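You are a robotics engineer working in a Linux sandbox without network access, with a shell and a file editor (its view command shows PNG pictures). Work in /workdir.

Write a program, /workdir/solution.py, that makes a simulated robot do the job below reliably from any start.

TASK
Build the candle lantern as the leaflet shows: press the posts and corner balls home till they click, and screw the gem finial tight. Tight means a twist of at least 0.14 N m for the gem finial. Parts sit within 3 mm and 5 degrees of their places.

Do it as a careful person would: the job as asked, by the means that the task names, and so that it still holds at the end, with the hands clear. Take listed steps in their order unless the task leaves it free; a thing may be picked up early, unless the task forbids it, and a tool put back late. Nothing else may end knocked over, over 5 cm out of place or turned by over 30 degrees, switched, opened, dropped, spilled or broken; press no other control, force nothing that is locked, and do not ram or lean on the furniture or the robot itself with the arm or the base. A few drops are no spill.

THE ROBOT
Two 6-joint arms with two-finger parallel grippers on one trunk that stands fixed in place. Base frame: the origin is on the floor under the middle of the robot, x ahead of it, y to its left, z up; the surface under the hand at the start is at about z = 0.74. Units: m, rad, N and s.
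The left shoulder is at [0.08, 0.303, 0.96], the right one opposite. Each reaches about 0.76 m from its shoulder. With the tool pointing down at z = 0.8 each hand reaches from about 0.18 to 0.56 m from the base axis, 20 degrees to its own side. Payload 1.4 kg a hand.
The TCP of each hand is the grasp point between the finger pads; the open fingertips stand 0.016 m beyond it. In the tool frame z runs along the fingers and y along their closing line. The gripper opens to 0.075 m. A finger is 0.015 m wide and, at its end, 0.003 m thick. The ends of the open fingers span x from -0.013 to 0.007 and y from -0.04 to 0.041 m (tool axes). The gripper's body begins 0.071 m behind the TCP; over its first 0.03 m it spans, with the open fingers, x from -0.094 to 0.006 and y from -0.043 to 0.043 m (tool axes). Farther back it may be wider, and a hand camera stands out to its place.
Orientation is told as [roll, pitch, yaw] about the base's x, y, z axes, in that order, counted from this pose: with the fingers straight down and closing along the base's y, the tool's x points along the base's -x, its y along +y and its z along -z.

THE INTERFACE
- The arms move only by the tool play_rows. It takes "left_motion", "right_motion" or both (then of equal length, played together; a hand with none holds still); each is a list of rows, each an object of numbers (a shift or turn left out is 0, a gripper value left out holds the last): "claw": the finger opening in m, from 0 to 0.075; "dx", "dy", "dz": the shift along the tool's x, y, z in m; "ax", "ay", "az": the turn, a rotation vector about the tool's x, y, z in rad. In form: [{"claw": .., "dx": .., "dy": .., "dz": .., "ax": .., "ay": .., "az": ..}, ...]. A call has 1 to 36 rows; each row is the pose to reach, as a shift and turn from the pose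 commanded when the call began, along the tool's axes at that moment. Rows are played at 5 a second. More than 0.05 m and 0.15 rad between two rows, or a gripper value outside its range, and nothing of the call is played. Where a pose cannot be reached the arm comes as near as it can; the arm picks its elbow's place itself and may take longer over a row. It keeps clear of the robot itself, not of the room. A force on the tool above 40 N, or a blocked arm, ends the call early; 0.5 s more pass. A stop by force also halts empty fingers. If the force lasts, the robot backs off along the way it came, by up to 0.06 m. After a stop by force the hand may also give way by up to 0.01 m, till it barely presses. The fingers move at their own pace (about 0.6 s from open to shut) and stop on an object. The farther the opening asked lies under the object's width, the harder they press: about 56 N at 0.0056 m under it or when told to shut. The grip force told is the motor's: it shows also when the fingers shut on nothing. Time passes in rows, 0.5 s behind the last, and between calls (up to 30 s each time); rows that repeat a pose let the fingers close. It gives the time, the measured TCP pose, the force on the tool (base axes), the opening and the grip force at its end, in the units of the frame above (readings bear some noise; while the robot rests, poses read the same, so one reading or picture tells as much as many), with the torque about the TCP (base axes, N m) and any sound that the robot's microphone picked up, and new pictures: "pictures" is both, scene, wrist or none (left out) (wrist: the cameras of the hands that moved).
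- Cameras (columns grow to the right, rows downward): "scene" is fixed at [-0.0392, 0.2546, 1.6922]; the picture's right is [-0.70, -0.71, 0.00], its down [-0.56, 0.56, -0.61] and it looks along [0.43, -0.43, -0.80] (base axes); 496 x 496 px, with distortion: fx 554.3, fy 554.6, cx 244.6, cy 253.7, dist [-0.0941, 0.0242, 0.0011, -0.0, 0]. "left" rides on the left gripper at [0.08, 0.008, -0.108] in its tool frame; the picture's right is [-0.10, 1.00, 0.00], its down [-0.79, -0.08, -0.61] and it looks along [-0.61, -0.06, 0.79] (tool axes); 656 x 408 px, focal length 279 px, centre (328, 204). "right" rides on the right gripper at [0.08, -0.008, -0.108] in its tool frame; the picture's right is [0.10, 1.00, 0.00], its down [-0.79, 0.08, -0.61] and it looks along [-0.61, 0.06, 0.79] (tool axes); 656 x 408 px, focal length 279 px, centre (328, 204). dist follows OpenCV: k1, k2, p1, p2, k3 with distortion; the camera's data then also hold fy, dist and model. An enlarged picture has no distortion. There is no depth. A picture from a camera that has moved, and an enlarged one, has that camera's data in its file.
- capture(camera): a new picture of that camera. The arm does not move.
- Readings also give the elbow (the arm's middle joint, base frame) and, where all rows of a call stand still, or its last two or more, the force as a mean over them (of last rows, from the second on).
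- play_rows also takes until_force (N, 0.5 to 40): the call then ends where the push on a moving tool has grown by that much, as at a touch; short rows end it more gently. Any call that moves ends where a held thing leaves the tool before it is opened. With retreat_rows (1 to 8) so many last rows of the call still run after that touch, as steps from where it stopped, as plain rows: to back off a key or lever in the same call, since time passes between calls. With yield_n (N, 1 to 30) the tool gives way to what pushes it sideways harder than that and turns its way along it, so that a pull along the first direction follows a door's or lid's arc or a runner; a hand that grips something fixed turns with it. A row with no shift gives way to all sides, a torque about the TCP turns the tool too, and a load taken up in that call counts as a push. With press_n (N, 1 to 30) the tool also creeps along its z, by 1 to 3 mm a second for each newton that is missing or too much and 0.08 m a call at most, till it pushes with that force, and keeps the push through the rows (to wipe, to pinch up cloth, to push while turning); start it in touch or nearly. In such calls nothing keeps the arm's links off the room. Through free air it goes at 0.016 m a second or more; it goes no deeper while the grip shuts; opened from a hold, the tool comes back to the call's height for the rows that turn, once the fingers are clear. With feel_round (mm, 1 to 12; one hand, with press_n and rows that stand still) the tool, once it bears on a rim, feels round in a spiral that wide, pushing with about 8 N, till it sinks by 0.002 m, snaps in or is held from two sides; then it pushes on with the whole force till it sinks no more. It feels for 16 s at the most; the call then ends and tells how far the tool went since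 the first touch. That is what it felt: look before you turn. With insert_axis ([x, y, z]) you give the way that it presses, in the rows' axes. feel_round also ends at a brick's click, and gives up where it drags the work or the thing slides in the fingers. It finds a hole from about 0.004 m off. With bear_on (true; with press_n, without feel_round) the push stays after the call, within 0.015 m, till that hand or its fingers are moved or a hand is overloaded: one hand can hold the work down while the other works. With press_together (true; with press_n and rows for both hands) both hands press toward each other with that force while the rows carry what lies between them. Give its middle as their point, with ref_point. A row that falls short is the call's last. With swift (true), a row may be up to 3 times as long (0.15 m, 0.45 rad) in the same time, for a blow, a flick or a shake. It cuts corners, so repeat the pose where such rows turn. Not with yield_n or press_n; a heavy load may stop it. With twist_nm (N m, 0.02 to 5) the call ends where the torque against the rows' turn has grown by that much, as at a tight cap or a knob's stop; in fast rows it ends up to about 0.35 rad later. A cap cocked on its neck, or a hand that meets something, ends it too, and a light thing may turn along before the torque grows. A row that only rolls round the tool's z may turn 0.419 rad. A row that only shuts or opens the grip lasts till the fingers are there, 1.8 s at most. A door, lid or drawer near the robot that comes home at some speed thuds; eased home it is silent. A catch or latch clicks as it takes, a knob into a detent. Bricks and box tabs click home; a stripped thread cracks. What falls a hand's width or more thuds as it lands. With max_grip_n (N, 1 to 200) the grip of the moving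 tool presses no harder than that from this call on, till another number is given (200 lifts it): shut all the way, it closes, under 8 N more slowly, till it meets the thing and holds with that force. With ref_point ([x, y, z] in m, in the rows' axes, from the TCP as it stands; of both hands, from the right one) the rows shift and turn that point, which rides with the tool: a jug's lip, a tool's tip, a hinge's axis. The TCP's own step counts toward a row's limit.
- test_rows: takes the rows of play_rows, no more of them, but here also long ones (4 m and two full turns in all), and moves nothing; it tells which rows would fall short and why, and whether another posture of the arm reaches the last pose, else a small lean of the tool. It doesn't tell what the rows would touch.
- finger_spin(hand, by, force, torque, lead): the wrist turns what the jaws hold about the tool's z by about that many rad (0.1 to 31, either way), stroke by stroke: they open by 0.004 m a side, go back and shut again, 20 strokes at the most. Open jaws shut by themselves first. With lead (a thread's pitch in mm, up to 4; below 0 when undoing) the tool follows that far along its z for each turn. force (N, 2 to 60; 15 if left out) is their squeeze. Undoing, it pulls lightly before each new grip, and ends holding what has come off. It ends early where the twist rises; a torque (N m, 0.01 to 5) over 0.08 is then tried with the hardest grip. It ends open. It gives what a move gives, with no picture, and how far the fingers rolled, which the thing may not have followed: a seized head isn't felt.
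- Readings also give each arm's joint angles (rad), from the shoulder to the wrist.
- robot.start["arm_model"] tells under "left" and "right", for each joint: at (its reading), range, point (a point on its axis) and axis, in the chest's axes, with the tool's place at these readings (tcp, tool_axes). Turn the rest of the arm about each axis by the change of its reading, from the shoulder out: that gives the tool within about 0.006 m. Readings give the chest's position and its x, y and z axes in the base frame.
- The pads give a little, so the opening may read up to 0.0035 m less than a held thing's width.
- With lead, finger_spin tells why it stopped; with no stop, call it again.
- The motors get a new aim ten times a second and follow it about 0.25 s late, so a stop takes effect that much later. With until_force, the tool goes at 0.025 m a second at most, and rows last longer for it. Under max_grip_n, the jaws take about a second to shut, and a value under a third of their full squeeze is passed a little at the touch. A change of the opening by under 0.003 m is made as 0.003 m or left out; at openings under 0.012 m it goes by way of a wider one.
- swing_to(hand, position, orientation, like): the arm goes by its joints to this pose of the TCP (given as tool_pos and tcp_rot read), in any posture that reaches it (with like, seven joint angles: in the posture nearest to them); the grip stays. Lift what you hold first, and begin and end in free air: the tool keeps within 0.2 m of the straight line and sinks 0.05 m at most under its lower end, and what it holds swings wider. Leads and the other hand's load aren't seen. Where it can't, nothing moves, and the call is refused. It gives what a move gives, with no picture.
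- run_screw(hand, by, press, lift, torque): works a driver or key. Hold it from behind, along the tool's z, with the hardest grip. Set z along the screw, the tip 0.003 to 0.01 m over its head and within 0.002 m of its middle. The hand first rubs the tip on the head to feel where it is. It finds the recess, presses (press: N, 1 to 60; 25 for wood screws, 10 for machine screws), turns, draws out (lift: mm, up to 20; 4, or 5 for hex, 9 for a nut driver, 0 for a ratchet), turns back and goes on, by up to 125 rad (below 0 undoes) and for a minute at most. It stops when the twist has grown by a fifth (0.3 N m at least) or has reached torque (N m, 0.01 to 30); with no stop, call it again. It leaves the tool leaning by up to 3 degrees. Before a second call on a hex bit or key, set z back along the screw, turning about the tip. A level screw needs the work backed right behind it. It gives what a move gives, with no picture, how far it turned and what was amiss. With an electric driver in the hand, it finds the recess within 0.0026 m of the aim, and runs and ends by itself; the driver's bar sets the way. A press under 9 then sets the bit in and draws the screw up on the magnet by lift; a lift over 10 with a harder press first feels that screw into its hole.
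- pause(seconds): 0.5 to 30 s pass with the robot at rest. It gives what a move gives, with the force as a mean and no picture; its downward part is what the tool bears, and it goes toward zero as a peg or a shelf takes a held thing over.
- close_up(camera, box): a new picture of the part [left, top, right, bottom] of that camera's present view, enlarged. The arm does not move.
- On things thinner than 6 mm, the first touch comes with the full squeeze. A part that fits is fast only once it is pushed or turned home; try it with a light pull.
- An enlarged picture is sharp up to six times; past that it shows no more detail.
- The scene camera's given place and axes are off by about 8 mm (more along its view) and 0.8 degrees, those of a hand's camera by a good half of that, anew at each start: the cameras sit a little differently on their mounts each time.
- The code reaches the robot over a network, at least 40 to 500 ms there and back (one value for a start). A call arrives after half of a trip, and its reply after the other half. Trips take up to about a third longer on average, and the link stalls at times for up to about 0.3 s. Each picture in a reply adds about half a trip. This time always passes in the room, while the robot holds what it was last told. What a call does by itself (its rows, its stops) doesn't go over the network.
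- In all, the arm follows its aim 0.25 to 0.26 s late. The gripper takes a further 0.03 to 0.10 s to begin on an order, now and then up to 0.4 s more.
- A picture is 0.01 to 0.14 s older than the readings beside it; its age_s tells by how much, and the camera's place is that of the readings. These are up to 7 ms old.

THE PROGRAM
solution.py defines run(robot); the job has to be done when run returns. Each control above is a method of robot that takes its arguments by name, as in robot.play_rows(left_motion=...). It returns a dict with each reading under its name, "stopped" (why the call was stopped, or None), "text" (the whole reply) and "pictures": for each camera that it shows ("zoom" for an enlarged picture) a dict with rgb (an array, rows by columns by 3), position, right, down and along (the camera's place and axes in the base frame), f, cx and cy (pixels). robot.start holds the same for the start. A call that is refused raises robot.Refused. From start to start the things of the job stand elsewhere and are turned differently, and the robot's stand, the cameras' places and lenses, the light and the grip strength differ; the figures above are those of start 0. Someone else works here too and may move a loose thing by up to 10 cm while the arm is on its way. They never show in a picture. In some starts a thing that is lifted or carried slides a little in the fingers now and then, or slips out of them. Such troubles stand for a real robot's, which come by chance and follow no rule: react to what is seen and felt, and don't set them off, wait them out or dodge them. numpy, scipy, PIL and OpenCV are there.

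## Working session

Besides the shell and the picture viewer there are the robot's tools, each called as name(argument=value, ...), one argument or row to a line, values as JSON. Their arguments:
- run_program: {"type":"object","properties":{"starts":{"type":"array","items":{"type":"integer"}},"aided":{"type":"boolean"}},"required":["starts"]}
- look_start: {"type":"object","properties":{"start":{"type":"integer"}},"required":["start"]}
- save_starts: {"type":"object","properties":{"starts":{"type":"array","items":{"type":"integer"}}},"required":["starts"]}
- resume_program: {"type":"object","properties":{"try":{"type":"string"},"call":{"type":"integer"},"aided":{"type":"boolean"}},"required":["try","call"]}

Start 0 reads:
t: 0.0
left_tool_pos: [0.3155, 0.3495, 0.9591]
left_tcp_rot: [0.01, 0.002, 0.002]
left_force: [-0.1, -0.1, -0.2]
left_torque: [0.02, 0.03, -0.01]
left_opening: 0.0751
left_finger_force: 0.1
left_joint angles: [-0.159, 0.122, 0.0, 1.778, 1.241, 1.581, -0.155]
left_elbow: [0.1121, 0.3081, 1.222]
right_tool_pos: [0.3327, -0.3775, 0.9618]
right_tcp_rot: [0.003, 0.0, 0.007]
right_force: [1.2, 0.0, -0.3]
right_torque: [0.02, -0.05, -0.01]
right_opening: 0.0751
right_finger_force: 0.0
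right_joint angles: [-0.241, 0.208, 0.0, 1.669, 1.265, 1.567, -0.248]
right_elbow: [0.1319, -0.318, 1.2179]
chest position: [-0.0001, 0.0001, 0.9602]
chest axes: [[1.0, 0.0, 0.0], [0.0, 1.0, 0.0], [0.0, 0.0, 1.0]]
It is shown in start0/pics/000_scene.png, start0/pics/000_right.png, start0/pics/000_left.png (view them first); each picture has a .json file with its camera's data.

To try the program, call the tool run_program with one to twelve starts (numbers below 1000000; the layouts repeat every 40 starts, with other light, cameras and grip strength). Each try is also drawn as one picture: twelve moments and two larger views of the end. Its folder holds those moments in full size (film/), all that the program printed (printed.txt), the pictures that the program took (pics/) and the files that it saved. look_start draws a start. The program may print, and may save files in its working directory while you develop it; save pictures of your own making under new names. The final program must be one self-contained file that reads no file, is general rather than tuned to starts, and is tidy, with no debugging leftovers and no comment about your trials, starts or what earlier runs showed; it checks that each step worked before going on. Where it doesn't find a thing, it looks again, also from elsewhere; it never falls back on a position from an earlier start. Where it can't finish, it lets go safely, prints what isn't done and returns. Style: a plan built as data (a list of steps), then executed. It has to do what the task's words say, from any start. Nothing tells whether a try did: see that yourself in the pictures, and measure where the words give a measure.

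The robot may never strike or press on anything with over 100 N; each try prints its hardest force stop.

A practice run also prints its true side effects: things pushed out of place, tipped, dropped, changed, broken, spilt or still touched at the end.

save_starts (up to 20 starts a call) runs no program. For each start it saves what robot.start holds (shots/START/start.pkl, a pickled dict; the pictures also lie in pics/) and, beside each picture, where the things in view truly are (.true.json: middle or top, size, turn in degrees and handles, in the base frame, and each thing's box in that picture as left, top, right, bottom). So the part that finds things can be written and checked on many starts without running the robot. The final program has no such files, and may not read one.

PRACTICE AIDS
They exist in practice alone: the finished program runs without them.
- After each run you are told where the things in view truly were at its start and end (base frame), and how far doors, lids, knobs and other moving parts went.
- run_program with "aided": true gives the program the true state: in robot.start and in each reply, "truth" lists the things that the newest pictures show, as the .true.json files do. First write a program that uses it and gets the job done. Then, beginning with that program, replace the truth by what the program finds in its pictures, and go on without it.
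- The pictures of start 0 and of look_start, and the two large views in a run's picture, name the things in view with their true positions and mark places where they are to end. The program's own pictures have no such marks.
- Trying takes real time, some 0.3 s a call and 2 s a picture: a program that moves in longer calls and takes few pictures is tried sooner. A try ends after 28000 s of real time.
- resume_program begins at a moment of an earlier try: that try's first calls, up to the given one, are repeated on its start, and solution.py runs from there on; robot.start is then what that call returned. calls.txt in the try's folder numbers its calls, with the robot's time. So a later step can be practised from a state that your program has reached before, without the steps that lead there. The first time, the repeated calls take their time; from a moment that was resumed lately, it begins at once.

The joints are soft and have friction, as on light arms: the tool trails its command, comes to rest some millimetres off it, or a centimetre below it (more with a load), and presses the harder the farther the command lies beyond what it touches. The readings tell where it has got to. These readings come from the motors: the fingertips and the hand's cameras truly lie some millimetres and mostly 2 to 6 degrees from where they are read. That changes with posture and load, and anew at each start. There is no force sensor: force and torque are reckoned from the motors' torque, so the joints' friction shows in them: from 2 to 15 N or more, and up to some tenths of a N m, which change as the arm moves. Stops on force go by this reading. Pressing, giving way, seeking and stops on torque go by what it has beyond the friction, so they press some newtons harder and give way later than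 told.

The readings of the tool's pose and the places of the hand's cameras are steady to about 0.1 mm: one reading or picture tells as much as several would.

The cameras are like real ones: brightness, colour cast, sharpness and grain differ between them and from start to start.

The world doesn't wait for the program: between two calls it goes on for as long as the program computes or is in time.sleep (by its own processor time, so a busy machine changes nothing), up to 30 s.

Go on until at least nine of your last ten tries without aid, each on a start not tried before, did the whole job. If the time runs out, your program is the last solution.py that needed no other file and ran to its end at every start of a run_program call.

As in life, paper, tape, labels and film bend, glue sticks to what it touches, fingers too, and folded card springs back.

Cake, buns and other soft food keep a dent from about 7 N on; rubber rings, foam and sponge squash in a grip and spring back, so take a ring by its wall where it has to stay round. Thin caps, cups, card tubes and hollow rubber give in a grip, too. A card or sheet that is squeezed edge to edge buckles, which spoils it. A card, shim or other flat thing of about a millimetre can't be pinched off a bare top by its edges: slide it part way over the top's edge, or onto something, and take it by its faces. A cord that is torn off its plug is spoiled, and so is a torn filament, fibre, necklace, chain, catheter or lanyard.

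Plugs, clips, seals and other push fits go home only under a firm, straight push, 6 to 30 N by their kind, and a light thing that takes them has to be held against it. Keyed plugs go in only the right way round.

```bash
cd /workdir; ls -laR . | head -50; cat start0/pics/*.json; nproc; free -g; python3 -c "import sys,numpy,scipy,cv2,PIL;print(sys.version,numpy.__version__,scipy.__version__,cv2.__version__,PIL.__version__)"
```

```text
.:
total 16
drwxr-xr-x  4 agent agent 4096 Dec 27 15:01 .
drwxr-xr-x 22 root  root  4096 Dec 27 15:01 ..
drwxr-xr-x  2 agent agent 4096 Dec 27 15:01 pics
drwxr-xr-x  3 agent agent 4096 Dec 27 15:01 start0

./pics:
total 8
drwxr-xr-x 2 agent agent 4096 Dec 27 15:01 .
drwxr-xr-x 4 agent agent 4096 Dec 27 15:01 ..

./start0:
total 12
drwxr-xr-x 3 agent agent 4096 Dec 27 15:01 .
drwxr-xr-x 4 agent agent 4096 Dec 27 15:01 ..
drwxr-xr-x 2 agent agent 4096 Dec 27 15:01 pics

./start0/pics:
total 1168
drwxr-xr-x 2 agent agent   4096 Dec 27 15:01 .
drwxr-xr-x 3 agent agent   4096 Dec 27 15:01 ..
-rw-r--r-- 1 agent agent    199 Jan  1  1970 000_left.json
-rw-r--r-- 1 agent agent 342600 Jan  1  1970 000_left.png
-rw-r--r-- 1 agent agent    198 Jan  1  1970 000_right.json
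-rw-r--r-- 1 agent agent 425945 Jan  1  1970 000_right.png
-rw-r--r-- 1 agent agent    276 Jan  1  1970 000_scene.json
-rw-r--r-- 1 agent agent 404152 Jan  1  1970 000_scene.png
{"position": [0.2363, 0.3563, 1.0674], "right": [0.0967, 0.9952, 0.0115], "down": [0.7886, -0.0837, 0.6093], "along": [0.6073, -0.0499, -0.7929], "f": 279.2, "cx": 328.0, "cy": 204.0, "age_s": 0.027}{"position": [0.2532, -0.3863, 1.0691], "right": [-0.1019, 0.9948, 0.0037], "down": [0.787, 0.0783, 0.6119], "along": [0.6084, 0.0653, -0.7909], "f": 279.2, "cx": 328.0, "cy": 204.0, "age_s": 0.041}{"position": [-0.0392, 0.2546, 1.6922], "right": [-0.7043, -0.7099, 0.0], "down": [-0.5646, 0.5602, -0.6062], "along": [0.4303, -0.4269, -0.7953], "f": 554.3, "cx": 244.6, "cy": 253.7, "fy": 554.6, "dist": [-0.0941, 0.0242, 0.0011, -0.0, 0], "model": "radial", "age_s": 0.076}2
               total        used        free      shared  buff/cache   available
Mem:               3           0           3           0           0           3
Swap:              0           0           0
3.13.15 (main, Aug  5 2026, 12:25:43) [GCC 15.3.0] 2.3.5 1.16.1 4.12.0 12.3.0
```

View /workdir/start0/pics/000_scene.png

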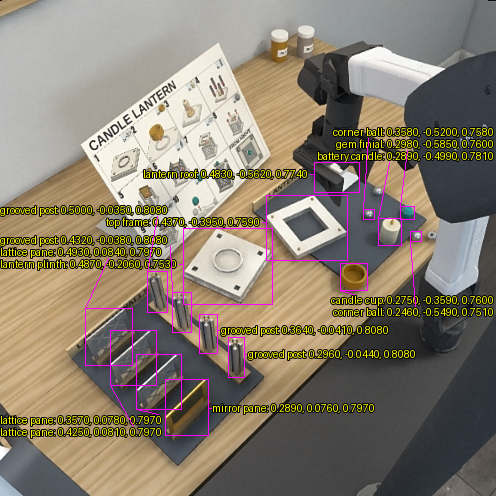

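View /workdir/start0/pics/000_right.png

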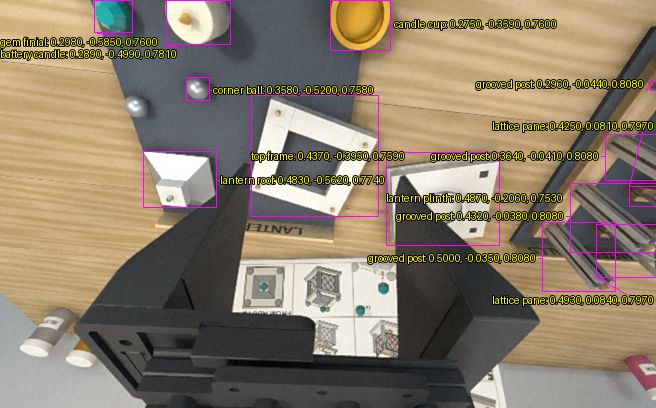

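View /workdir/start0/pics/000_left.png

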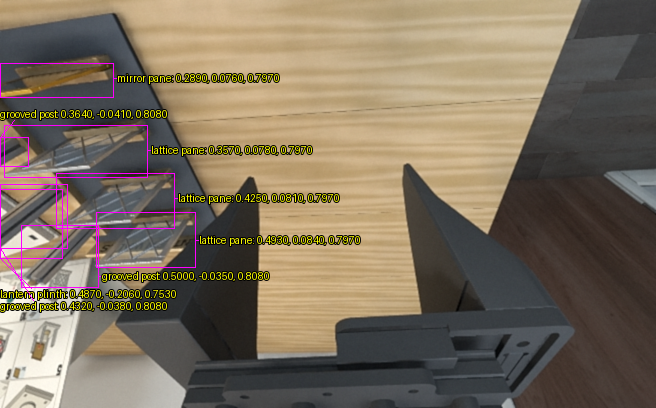

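save_starts(
  starts=[0,1,2,3,4,5,6,7,8,9,10,11,12,13,14,15,16,17,18,19],
)

```text
shots/0: start.pkl, pics/000_scene.true.json, pics/000_right.true.json, pics/000_left.true.json
shots/1: start.pkl, pics/000_scene.true.json, pics/000_right.true.json, pics/000_left.true.json
shots/2: start.pkl, pics/000_scene.true.json, pics/000_right.true.json, pics/000_left.true.json
shots/3: start.pkl, pics/000_scene.true.json, pics/000_right.true.json, pics/000_left.true.json
shots/4: start.pkl, pics/000_scene.true.json, pics/000_right.true.json, pics/000_left.true.json
shots/5: start.pkl, pics/000_scene.true.json, pics/000_right.true.json, pics/000_left.true.json
shots/6: start.pkl, pics/000_scene.true.json, pics/000_right.true.json, pics/000_left.true.json
shots/7: start.pkl, pics/000_scene.true.json, pics/000_right.true.json, pics/000_left.true.json
shots/8: start.pkl, pics/000_scene.true.json, pics/000_right.true.json, pics/000_left.true.json
shots/9: start.pkl, pics/000_scene.true.json, pics/000_right.true.json, pics/000_left.true.json
shots/10: start.pkl, pics/000_scene.true.json, pics/000_right.true.json, pics/000_left.true.json
shots/11: start.pkl, pics/000_scene.true.json, pics/000_right.true.json, pics/000_left.true.json
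shots/12: start.pkl, pics/000_scene.true.json, pics/000_right.true.json, pics/000_left.true.json
shots/13: start.pkl, pics/000_scene.true.json, pics/000_right.true.json, pics/000_left.true.json
shots/14: start.pkl, pics/000_scene.true.json, pics/000_right.true.json, pics/000_left.true.json
shots/15: start.pkl, pics/000_scene.true.json, pics/000_right.true.json, pics/000_left.true.json
shots/16: start.pkl, pics/000_scene.true.json, pics/000_right.true.json, pics/000_left.true.json
shots/17: start.pkl, pics/000_scene.true.json, pics/000_right.true.json, pics/000_left.true.json
shots/18: start.pkl, pics/000_scene.true.json, pics/000_right.true.json, pics/000_left.true.json
shots/19: start.pkl, pics/000_scene.true.json, pics/000_right.true.json, pics/000_left.true.json
```

```bash
cd /workdir; cat > solution.py <<'EOF'
import numpy as np
from PIL import Image
def run(robot):
    print({k:(v if k!='pictures' else list(v)) for k,v in robot.start.items()})
    print([m for m in dir(robot) if not m.startswith('_')])
    for i,b in enumerate([[70,35,290,255],[80,100,180,200],[150,45,250,145],[110,160,210,260],[180,100,280,200],[180,160,360,320],[340,170,450,300],[60,260,270,470]]):
        r=robot.close_up(camera='scene',box=b)
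        print(r['text'])
        print({k:(v.shape if k=='rgb' else v) for k,v in r['pictures']['zoom'].items()})
EOF
```

```text
(no output)
```

run_program(
  starts=[0],
  aided=true,
)

```text
start 0: the program ran to its end; ended at 2 s after 8 calls; force stops 0; side effects: none; picture: runs/002_start0/film.png
truly, at the start (base frame, m): lantern plinth middle [0.487, -0.206, 0.753], turned -164.0 degrees; mirror pane middle [0.289, 0.076, 0.797], turned -88.0 degrees; lattice pane middle [0.357, 0.078, 0.797], turned -88.0 degrees; lattice pane middle [0.425, 0.081, 0.797], turned -88.0 degrees; lattice pane middle [0.493, 0.084, 0.797], turned -88.0 degrees; candle cup middle [0.275, -0.359, 0.76], turned 64.0 degrees; battery candle middle [0.289, -0.499, 0.781], turned -176.0 degrees; top frame middle [0.437, -0.395, 0.759], turned -15.0 degrees; lantern roof middle [0.483, -0.562, 0.774], turned -90.0 degrees; grooved post middle [0.296, -0.044, 0.808], turned -88.0 degrees; grooved post middle [0.364, -0.041, 0.808], turned -88.0 degrees; grooved post middle [0.432, -0.038, 0.808], turned -88.0 degrees; grooved post middle [0.5, -0.035, 0.808], turned -88.0 degrees; gem finial middle [0.298, -0.585, 0.76], turned -90.0 degrees; corner ball middle [0.246, -0.549, 0.751], turned 23.0 degrees; corner ball middle [0.358, -0.52, 0.758], turned 5.0 degrees
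truly, at the end (base frame, m): lantern plinth middle [0.487, -0.206, 0.753], turned -164.0 degrees; mirror pane middle [0.289, 0.076, 0.797], turned -88.0 degrees; lattice pane middle [0.357, 0.078, 0.797], turned -88.0 degrees; lattice pane middle [0.425, 0.081, 0.797], turned -88.0 degrees; lattice pane middle [0.493, 0.084, 0.797], turned -88.0 degrees; candle cup middle [0.275, -0.359, 0.76], turned 64.0 degrees; battery candle middle [0.289, -0.499, 0.781], turned -176.0 degrees; top frame middle [0.437, -0.395, 0.759], turned -15.0 degrees; lantern roof middle [0.483, -0.562, 0.774], turned -90.0 degrees; grooved post middle [0.296, -0.044, 0.808], turned -88.0 degrees; grooved post middle [0.364, -0.041, 0.808], turned -88.0 degrees; grooved post middle [0.432, -0.038, 0.808], turned -88.0 degrees; grooved post middle [0.5, -0.035, 0.808], turned -88.0 degrees; gem finial middle [0.298, -0.585, 0.76], turned -90.0 degrees; corner ball middle [0.246, -0.549, 0.751], turned 23.0 degrees; corner ball middle [0.358, -0.52, 0.758], turned 5.0 degrees
], [0.0007, 0.0031, -1.0]]}}}
['Refused', 'start']
2.20 times; it has an f, cx and cy of its own
{'position': array([-0.0392,  0.2546,  1.6922]), 'right': array([-0.7043, -0.7099,  0.    ]), 'down': array([-0.5646,  0.5602, -0.6062]), 'along': array([ 0.4303, -0.4269, -0.7953]), 'f': 1219.4, 'cx': 394.0, 'cy': 493.1, 'age_s': 0.103, 'rgb': (496, 496, 3)}
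4.84 times; it has an f, cx and cy of its own
{'position': array([-0.0392,  0.2546,  1.6922]), 'right': array([-0.7043, -0.7099,  0.    ]), 'down': array([-0.5646,  0.5602, -0.6062]), 'along': array([ 0.4303, -0.4269, -0.7953]), 'f': 2682.1, 'cx': 809.2, 'cy': 756.0, 'age_s': 0.07, 'rgb': (496, 496, 3)}
4.81 times; it has an f, cx and cy of its own
{'position': array([-0.0392,  0.2546,  1.6922]), 'right': array([-0.7043, -0.7099,  0.    ]), 'down': array([-0.5646,  0.5602, -0.6062]), 'along': array([ 0.4303, -0.4269, -0.7953]), 'f': 2666.7, 'cx': 466.0, 'cy': 1020.8, 'age_s': 0.104, 'rgb': (496, 496, 3)}
4.91 times; it has an f, cx and cy of its own
{'position': array([-0.0392,  0.2546,  1.6922]), 'right': array([-0.7043, -0.7099,  0.    ]), 'down': array([-0.5646,  0.5602, -0.6062]), 'along': array([ 0.4303, -0.4269, -0.7953]), 'f': 2720.2, 'cx': 665.9, 'cy': 464.2, 'age_s': 0.071, 'rgb': (496, 496, 3)}
4.90 times; it has an f, cx and cy of its own
{'position': array([-0.0392,  0.2546,  1.6922]), 'right': array([-0.7043, -0.7099,  0.    ]), 'down': array([-0.5646,  0.5602, -0.6062]), 'along': array([ 0.4303, -0.4269, -0.7953]), 'f': 2713.5, 'cx': 320.1, 'cy': 759.0, 'age_s': 0.104, 'rgb': (496, 496, 3)}
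2.74 times; it has an f, cx and cy of its own
{'position': array([-0.0392,  0.2546,  1.6922]), 'right': array([-0.7043, -0.7099,  0.    ]), 'down': array([-0.5646,  0.5602, -0.6062]), 'along': array([ 0.4303, -0.4269, -0.7953]), 'f': 1518.1, 'cx': 177.6, 'cy': 286.0, 'age_s': 0.081, 'rgb': (496, 496, 3)}
3.76 times; it has an f, cx and cy of its own
{'position': array([-0.0392,  0.2546,  1.6922]), 'right': array([-0.7043, -0.7099,  0.    ]), 'down': array([-0.5646,  0.5602, -0.6062]), 'along': array([ 0.4303, -0.4269, -0.7953]), 'f': 2085.5, 'cx': -324.4, 'cy': 319.8, 'age_s': 0.068, 'rgb': (496, 496, 3)}
2.31 times; it has an f, cx and cy of its own
{'position': array([-0.0392,  0.2546,  1.6922]), 'right': array([-0.7043, -0.7099,  0.    ]), 'down': array([-0.5646,  0.5602, -0.6062]), 'along': array([ 0.4303, -0.4269, -0.7953]), 'f': 1279.3, 'cx': 436.2, 'cy': -14.6, 'age_s': 0.101, 'rgb': (496, 496, 3)}
```

```bash
cd /workdir; ls -R runs/002_start0 | head -60; cat runs/002_start0/printed.txt | head -c 7000; echo; cat runs/002_start0/calls.txt; cat shots/0/pics/000_scene.true.json
```

```text
runs/002_start0:
calls.txt
film
film.png
pics
printed.txt
solution.py

runs/002_start0/film:
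00_0s.png
01_0s.png
02_0s.png
03_0s.png
04_0s.png
05_0s.png
06_2s.png
07_2s.png
08_2s.png
09_2s.png
10_2s.png
11_2s.png

runs/002_start0/pics:
000_left.json
000_left.png
000_right.json
000_right.png
000_scene.json
000_scene.png
001_zoom.json
001_zoom.png
002_zoom.json
002_zoom.png
003_zoom.json
003_zoom.png
004_zoom.json
004_zoom.png
005_zoom.json
005_zoom.png
006_zoom.json
006_zoom.png
007_zoom.json
007_zoom.png
008_zoom.json
008_zoom.png
{'stopped': None, 'text': 't: 0.0\nleft_tool_pos: [0.3155, 0.3495, 0.9591]\nleft_tcp_rot: [0.01, 0.002, 0.002]\nleft_force: [-0.1, -0.1, -0.2]\nleft_torque: [0.02, 0.03, -0.01]\nleft_opening: 0.0751\nleft_finger_force: 0.1\nleft_joint angles: [-0.159, 0.122, 0.0, 1.778, 1.241, 1.581, -0.155]\nleft_elbow: [0.1121, 0.3081, 1.222]\nright_tool_pos: [0.3327, -0.3775, 0.9618]\nright_tcp_rot: [0.003, 0.0, 0.007]\nright_force: [1.2, 0.0, -0.3]\nright_torque: [0.02, -0.05, -0.01]\nright_opening: 0.0751\nright_finger_force: 0.0\nright_joint angles: [-0.241, 0.208, 0.0, 1.669, 1.265, 1.567, -0.248]\nright_elbow: [0.1319, -0.318, 1.2179]\nchest position: [-0.0001, 0.0001, 0.9602]\nchest axes: [[1.0, 0.0, 0.0], [0.0, 1.0, 0.0], [0.0, 0.0, 1.0]]', 't': 0.0, 'left_tool_pos': [0.3155, 0.3495, 0.9591], 'left_tcp_rot': [0.01, 0.002, 0.002], 'left_force': [-0.1, -0.1, -0.2], 'left_torque': [0.02, 0.03, -0.01], 'left_opening': 0.0751, 'left_finger_force': 0.1, 'left_joint angles': [-0.159, 0.122, 0.0, 1.778, 1.241, 1.581, -0.155], 'left_elbow': [0.1121, 0.3081, 1.222], 'right_tool_pos': [0.3327, -0.3775, 0.9618], 'right_tcp_rot': [0.003, 0.0, 0.007], 'right_force': [1.2, 0.0, -0.3], 'right_torque': [0.02, -0.05, -0.01], 'right_opening': 0.0751, 'right_finger_force': 0.0, 'right_joint angles': [-0.241, 0.208, 0.0, 1.669, 1.265, 1.567, -0.248], 'right_elbow':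 [0.1319, -0.318, 1.2179], 'chest position': [-0.0001, 0.0001, 0.9602], 'chest axes': [[1.0, 0.0, 0.0], [0.0, 1.0, 0.0], [0.0, 0.0, 1.0]], 'truth': [{'name': 'lantern plinth', 'centre': [0.487, -0.206, 0.753], 'size': [0.14, 0.14, 0.026], 'yaw': -164.0, 'tilt': 0, 'foot_top_z': [0.74, 0.766]}, {'name': 'mirror pane', 'centre': [0.289, 0.076, 0.797], 'size': [0.088, 0.003, 0.098], 'yaw': -88.0, 'tilt': 2, 'foot_top_z': [0.748, 0.846]}, {'name': 'lattice pane', 'centre': [0.357, 0.078, 0.797], 'size': [0.088, 0.003, 0.098], 'yaw': -88.0, 'tilt': 2, 'foot_top_z': [0.748, 0.846]}, {'name': 'lattice pane', 'centre': [0.425, 0.081, 0.797], 'size': [0.088, 0.003, 0.098], 'yaw': -88.0, 'tilt': 2, 'foot_top_z': [0.748, 0.846]}, {'name': 'lattice pane', 'centre': [0.493, 0.084, 0.797], 'size': [0.088, 0.003, 0.098], 'yaw': -88.0, 'tilt': 2, 'foot_top_z': [0.748, 0.846]}, {'name': 'candle cup', 'centre': [0.275, -0.359, 0.76], 'size': [0.052, 0.052, 0.024], 'yaw': 64.0, 'tilt': 0, 'foot_top_z': [0.748, 0.772]}, {'name': 'battery candle', 'centre': [0.289, -0.499, 0.781], 'size': [0.038, 0.038, 0.067], 'yaw': -176.0, 'tilt': 0, 'foot_top_z': [0.748, 0.815]}, {'name': 'top frame', 'centre': [0.437, -0.395, 0.759], 'size': [0.128, 0.128, 0.022], 'yaw': -15.0, 'tilt': 0, 'foot_top_z': [0.748, 0.77]}, {'name': 'lantern roof', 'centre': [0.483, -0.562, 0.774], 'size': [0.08, 0.08, 0.053], 'yaw': -90.0, 'tilt': 0, 'foot_top_z': [0.748, 0.801]}, {'name': 'grooved post', 'centre': [0.296, -0.044, 0.808], 'size': [0.018, 0.018, 0.117], 'yaw': -88.0, 'tilt': 0, 'foot_top_z': [0.75, 0.867]}, {'name': 'grooved post', 'centre': [0.364, -0.041, 0.808], 'size': [0.018, 0.018, 0.117], 'yaw': -88.0, 'tilt': 0, 'foot_top_z': [0.75, 0.867]}, {'name': 'grooved post', 'centre': [0.432, -0.038, 0.808], 'size':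 [0.018, 0.018, 0.117], 'yaw': -88.0, 'tilt': 0, 'foot_top_z': [0.75, 0.867]}, {'name': 'grooved post', 'centre': [0.5, -0.035, 0.808], 'size': [0.018, 0.018, 0.117], 'yaw': -88.0, 'tilt': 0, 'foot_top_z': [0.75, 0.867]}, {'name': 'gem finial', 'centre': [0.298, -0.585, 0.76], 'size': [0.028, 0.028, 0.024], 'yaw': -90.0, 'tilt': 0, 'foot_top_z': [0.748, 0.772]}, {'name': 'corner ball', 'centre': [0.246, -0.549, 0.751], 'size': [0.023, 0.023, 0.02], 'yaw': 23.0, 'tilt': 15, 'foot_top_z': [0.738, 0.764]}, {'name': 'corner ball', 'centre': [0.358, -0.52, 0.758], 'size': [0.023, 0.023, 0.02], 'yaw': 5.0, 'tilt': 0, 'foot_top_z': [0.748, 0.768]}], 'pictures': ['scene', 'right', 'left'], 'arm_model': {'left': {'at': [-0.15813, 0.12287, 0.0, 1.77832, 1.24006, 1.58197, -0.15568], 'range': [[-2.58309, 3.01942], [-1.53589, 2.05949], [0.0, 0.0], [0.03491, 3.05433], [-1.53589, 1.53589], [0.03491, 3.10669], [-2.05949, 2.05949]], 'point': [[0.06, 0.3, -0.0409], [0.0798, 0.3031, 0.0], [0.0798, 0.3031, 0.0], [0.1117, 0.3082, 0.262], [0.3598, 0.3478, 0.2393], [0.3988, 0.354, 0.1653], [0.3597, 0.3482, 0.13]], 'axis': [[0.0, 0.0, -1.0], [-0.1575, 0.9875, 0.0], [0.0, 0.0, 0.0], [-0.1575, 0.9875, 0.0], [-0.1575, 0.9875, 0.0], [0.9875, 0.1575, 0.0003], [0.0015, -0.0111, 0.9999]], 'slides': [False, False, False, False, False, False, False], 'tcp': [0.3155, 0.3495, -0.0009], 'tool_axes': [[-1.0, -0.0025, 0.0014], [-0.0025, 0.9999, 0.0111], [-0.0015, 0.0111, -0.9999]]}, 'right': {'at': [-0.24051, 0.207, 0.0, 1.66853, 1.26606, 1.56765, -0.24714], 'range': [[-2.58309, 3.01942], [-1.53589, 2.05949], [0.0, 0.0], [0.03491, 3.05433], [-1.53589, 1.53589], [0.03491, 3.10669], [-2.05949, 2.05949]], 'point': [[0.06, -0.3, -0.0409], [0.0794, -0.3047, 0.0], [0.0794, -0.3047, 0.0], [0.1321, -0.3177, 0.2584],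 [0.3766, -0.3776, 0.2421], [0.4149, -0.3871, 0.1681], [0.3766, -0.3775, 0.1328]], 'axis': [[0.0, 0.0, 1.0], [0.2382, 0.9712, 0.0], [0.0, 0.0, 0.0], [0.2382, 0.9712, 0.0], [0.2382, 0.9712, 0.0], [-0.9712, 0.2383, 0.0], [0.0007, 0.0031, -1.0]], 'slides': [False, False, False, False, False, False, False], 'tcp': [0.3327, -0.3774, 0.0018], 'tool_axes': [[-1.0, -0.0066, -0.0008], [-0.0066, 1.0, 0.0031], [0.0007, 0.0031, -1.0]]}}}
['Refused', 'start']
2.20 times; it has an f, cx and cy of its own
{'position': array([-0.0392,  0.2546,  1.6922]), 'right': array([-0.7043, -0.7099,  0.    ]), 'down': array([-0.5646,  0.5602, -0.6062]), 'along': array([ 0.4303, -0.4269, -0.7953]), 'f': 1219.4, 'cx': 394.0, 'cy': 493.1, 'age_s': 0.103, 'rgb': (496, 496, 3)}
4.84 times; it has an f, cx and cy of its own
{'position': array([-0.0392,  0.2546,  1.6922]), 'right': array([-0.7043, -0.7099,  0.    ]), 'down': array([-0.5646,  0.5602, -0.6062]), 'along': array([ 0.4303, -0.4269, -0.7953]), 'f': 2682.1, 'cx': 809.2, 'cy': 756.0, 'age_s': 0.07, 'rgb': (496, 496, 3)}
4.81 times; it has an f, cx and cy of its own
{'position': array([-0.0392,  0.2546,  1.6922]), 'right': array([-0.7043, -0.7099,  0.    ]), 'down': array([-0.5646,  0.5602, -0.6062]), 'along': array([ 0.4303, -0.4269, -0.7953]), 'f': 2666.7, 'cx': 466.0, 'cy': 1020.8, 'age_s': 0.104, 'rgb': (496, 496, 3)}
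4.91 times; it has an f, cx and cy of its own
{'position': array([-0.0392,  0.2546,  1.6922]), 'right': array([-0.7043, -0.7099,  0.    ]), 'down': array([-0.5646,  0.5602, -0.6062]), 'along': array([ 0.4303, -0.4269, -0.7953]), 'f': 2720.2, 'cx': 665.9, 'cy': 464.2, 'age_s': 0.071, 'rgb': (496, 496, 3)}
4.90 times; it has an f, cx and cy of its own
{'position': array([-0.0392,  0.2546,  1.6922]), 'right': array([-0.7043, -0.7099,  0.    ]), 'down': array([-0.5646,  0.5602, -0.6062]), 'along': array([ 0.4303, -0.4269, -0.7953]), 'f': 2713.5, 'cx': 320.1, 'cy': 759.0, 'age_s': 0.104, 'rgb': (496, 496, 3)}
2.74 times; it has an f, cx and cy of its own
{'posi
1 0.2 s close_up
2 0.5 s close_up
3 0.8 s close_up
4 1.1 s close_up
5 1.4 s close_up
6 1.7 s close_up
7 2.0 s close_up
8 2.3 s close_up
{"time_s": 0.0, "things": [{"name": "lantern plinth", "centre": [0.487, -0.206, 0.753], "size": [0.14, 0.14, 0.026], "yaw": -164.0, "tilt": 0, "foot_top_z": [0.74, 0.766], "box": [183, 228, 272, 304]}, {"name": "mirror pane", "centre": [0.289, 0.076, 0.797], "size": [0.088, 0.003, 0.098], "yaw": -88.0, "tilt": 2, "foot_top_z": [0.748, 0.846], "box": [165, 379, 208, 435]}, {"name": "lattice pane", "centre": [0.357, 0.078, 0.797], "size": [0.088, 0.003, 0.098], "yaw": -88.0, "tilt": 2, "foot_top_z": [0.748, 0.846], "box": [136, 354, 181, 409]}, {"name": "lattice pane", "centre": [0.425, 0.081, 0.797], "size": [0.088, 0.003, 0.098], "yaw": -88.0, "tilt": 2, "foot_top_z": [0.748, 0.846], "box": [110, 330, 156, 385]}, {"name": "lattice pane", "centre": [0.493, 0.084, 0.797], "size": [0.088, 0.003, 0.098], "yaw": -88.0, "tilt": 2, "foot_top_z": [0.748, 0.846], "box": [85, 308, 132, 365]}, {"name": "candle cup", "centre": [0.275, -0.359, 0.76], "size": [0.052, 0.052, 0.024], "yaw": 64.0, "tilt":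 0, "foot_top_z": [0.748, 0.772], "box": [340, 263, 367, 290]}, {"name": "battery candle", "centre": [0.289, -0.499, 0.781], "size": [0.038, 0.038, 0.067], "yaw": -176.0, "tilt": 0, "foot_top_z": [0.748, 0.815], "box": [378, 218, 401, 245]}, {"name": "top frame", "centre": [0.437, -0.395, 0.759], "size": [0.128, 0.128, 0.022], "yaw": -15.0, "tilt": 0, "foot_top_z": [0.748, 0.77], "box": [266, 195, 347, 260]}, {"name": "lantern roof", "centre": [0.483, -0.562, 0.774], "size": [0.08, 0.08, 0.053], "yaw": -90.0, "tilt": 0, "foot_top_z": [0.748, 0.801], "box": [314, 162, 359, 192]}, {"name": "grooved post", "centre": [0.296, -0.044, 0.808], "size": [0.018, 0.018, 0.117], "yaw": -88.0, "tilt": 0, "foot_top_z": [0.75, 0.867], "box": [228, 337, 244, 377]}, {"name": "grooved post", "centre": [0.364, -0.041, 0.808], "size": [0.018, 0.018, 0.117], "yaw": -88.0, "tilt": 0, "foot_top_z": [0.75, 0.867], "box": [199, 314, 217, 353]}, {"name": "grooved post", "centre": [0.432, -0.038, 0.808], "size": [0.018, 0.018, 0.117], "yaw": -88.0, "tilt": 0, "foot_top_z": [0.75, 0.867], "box": [172, 292, 191, 332]}, {"name": "grooved post", "centre": [0.5, -0.035, 0.808], "size": [0.018, 0.018, 0.117], "yaw": -88.0, "tilt": 0, "foot_top_z": [0.75, 0.867], "box": [147, 271, 167, 312]}, {"name": "gem finial", "centre": [0.298, -0.585, 0.76], "size": [0.028, 0.028, 0.024], "yaw": -90.0, "tilt": 0, "foot_top_z": [0.748, 0.772], "box": [400, 206, 414, 219]}, {"name": "corner ball", "centre": [0.246, -0.549, 0.751], "size": [0.023, 0.023, 0.02], "yaw": 23.0, "tilt": 15, "foot_top_z": [0.738, 0.764], "box": [410, 231, 421, 241]}, {"name": "corner ball", "centre": [0.358, -0.52, 0.758], "size": [0.023, 0.023, 0.02], "yaw": 5.0, "tilt": 0, "foot_top_z": [0.748, 0.768], "box": [363, 209, 374, 219]}]}
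```

```bash
cd /workdir; mkdir -p tmp; cat > mont.py <<'EOF'
import sys
from PIL import Image, ImageDraw
def mont(files,out,cols,scale=1.0,label=True):
    ims=[Image.open(f).convert('RGB') for f in files]
    ims=[i.resize((int(i.width*scale),int(i.height*scale)),Image.LANCZOS) for i in ims]
    w=max(i.width for i in ims);h=max(i.height for i in ims)
    rows=(len(ims)+cols-1)//cols
    M=Image.new('RGB',(w*cols,h*rows))
    d=ImageDraw.Draw(M)
    for k,i in enumerate(ims):
        M.paste(i,((k%cols)*w,(k//cols)*h))
        if label: d.text(((k%cols)*w+3,(k//cols)*h+3),'/'.join(files[k].split('/')[-3::2]),fill=(255,0,0))
    M.save(out)
if __name__=='__main__':
    mont(sys.argv[4:],sys.argv[1],int(sys.argv[2]),float(sys.argv[3]))
EOF
python3 mont.py tmp/a.png 2 1.5 runs/002_start0/pics/00[2-5]_zoom.png; python3 mont.py tmp/b.png 2 1.5 runs/002_start0/pics/00[1678]_zoom.png
```

```text
(no output)
```

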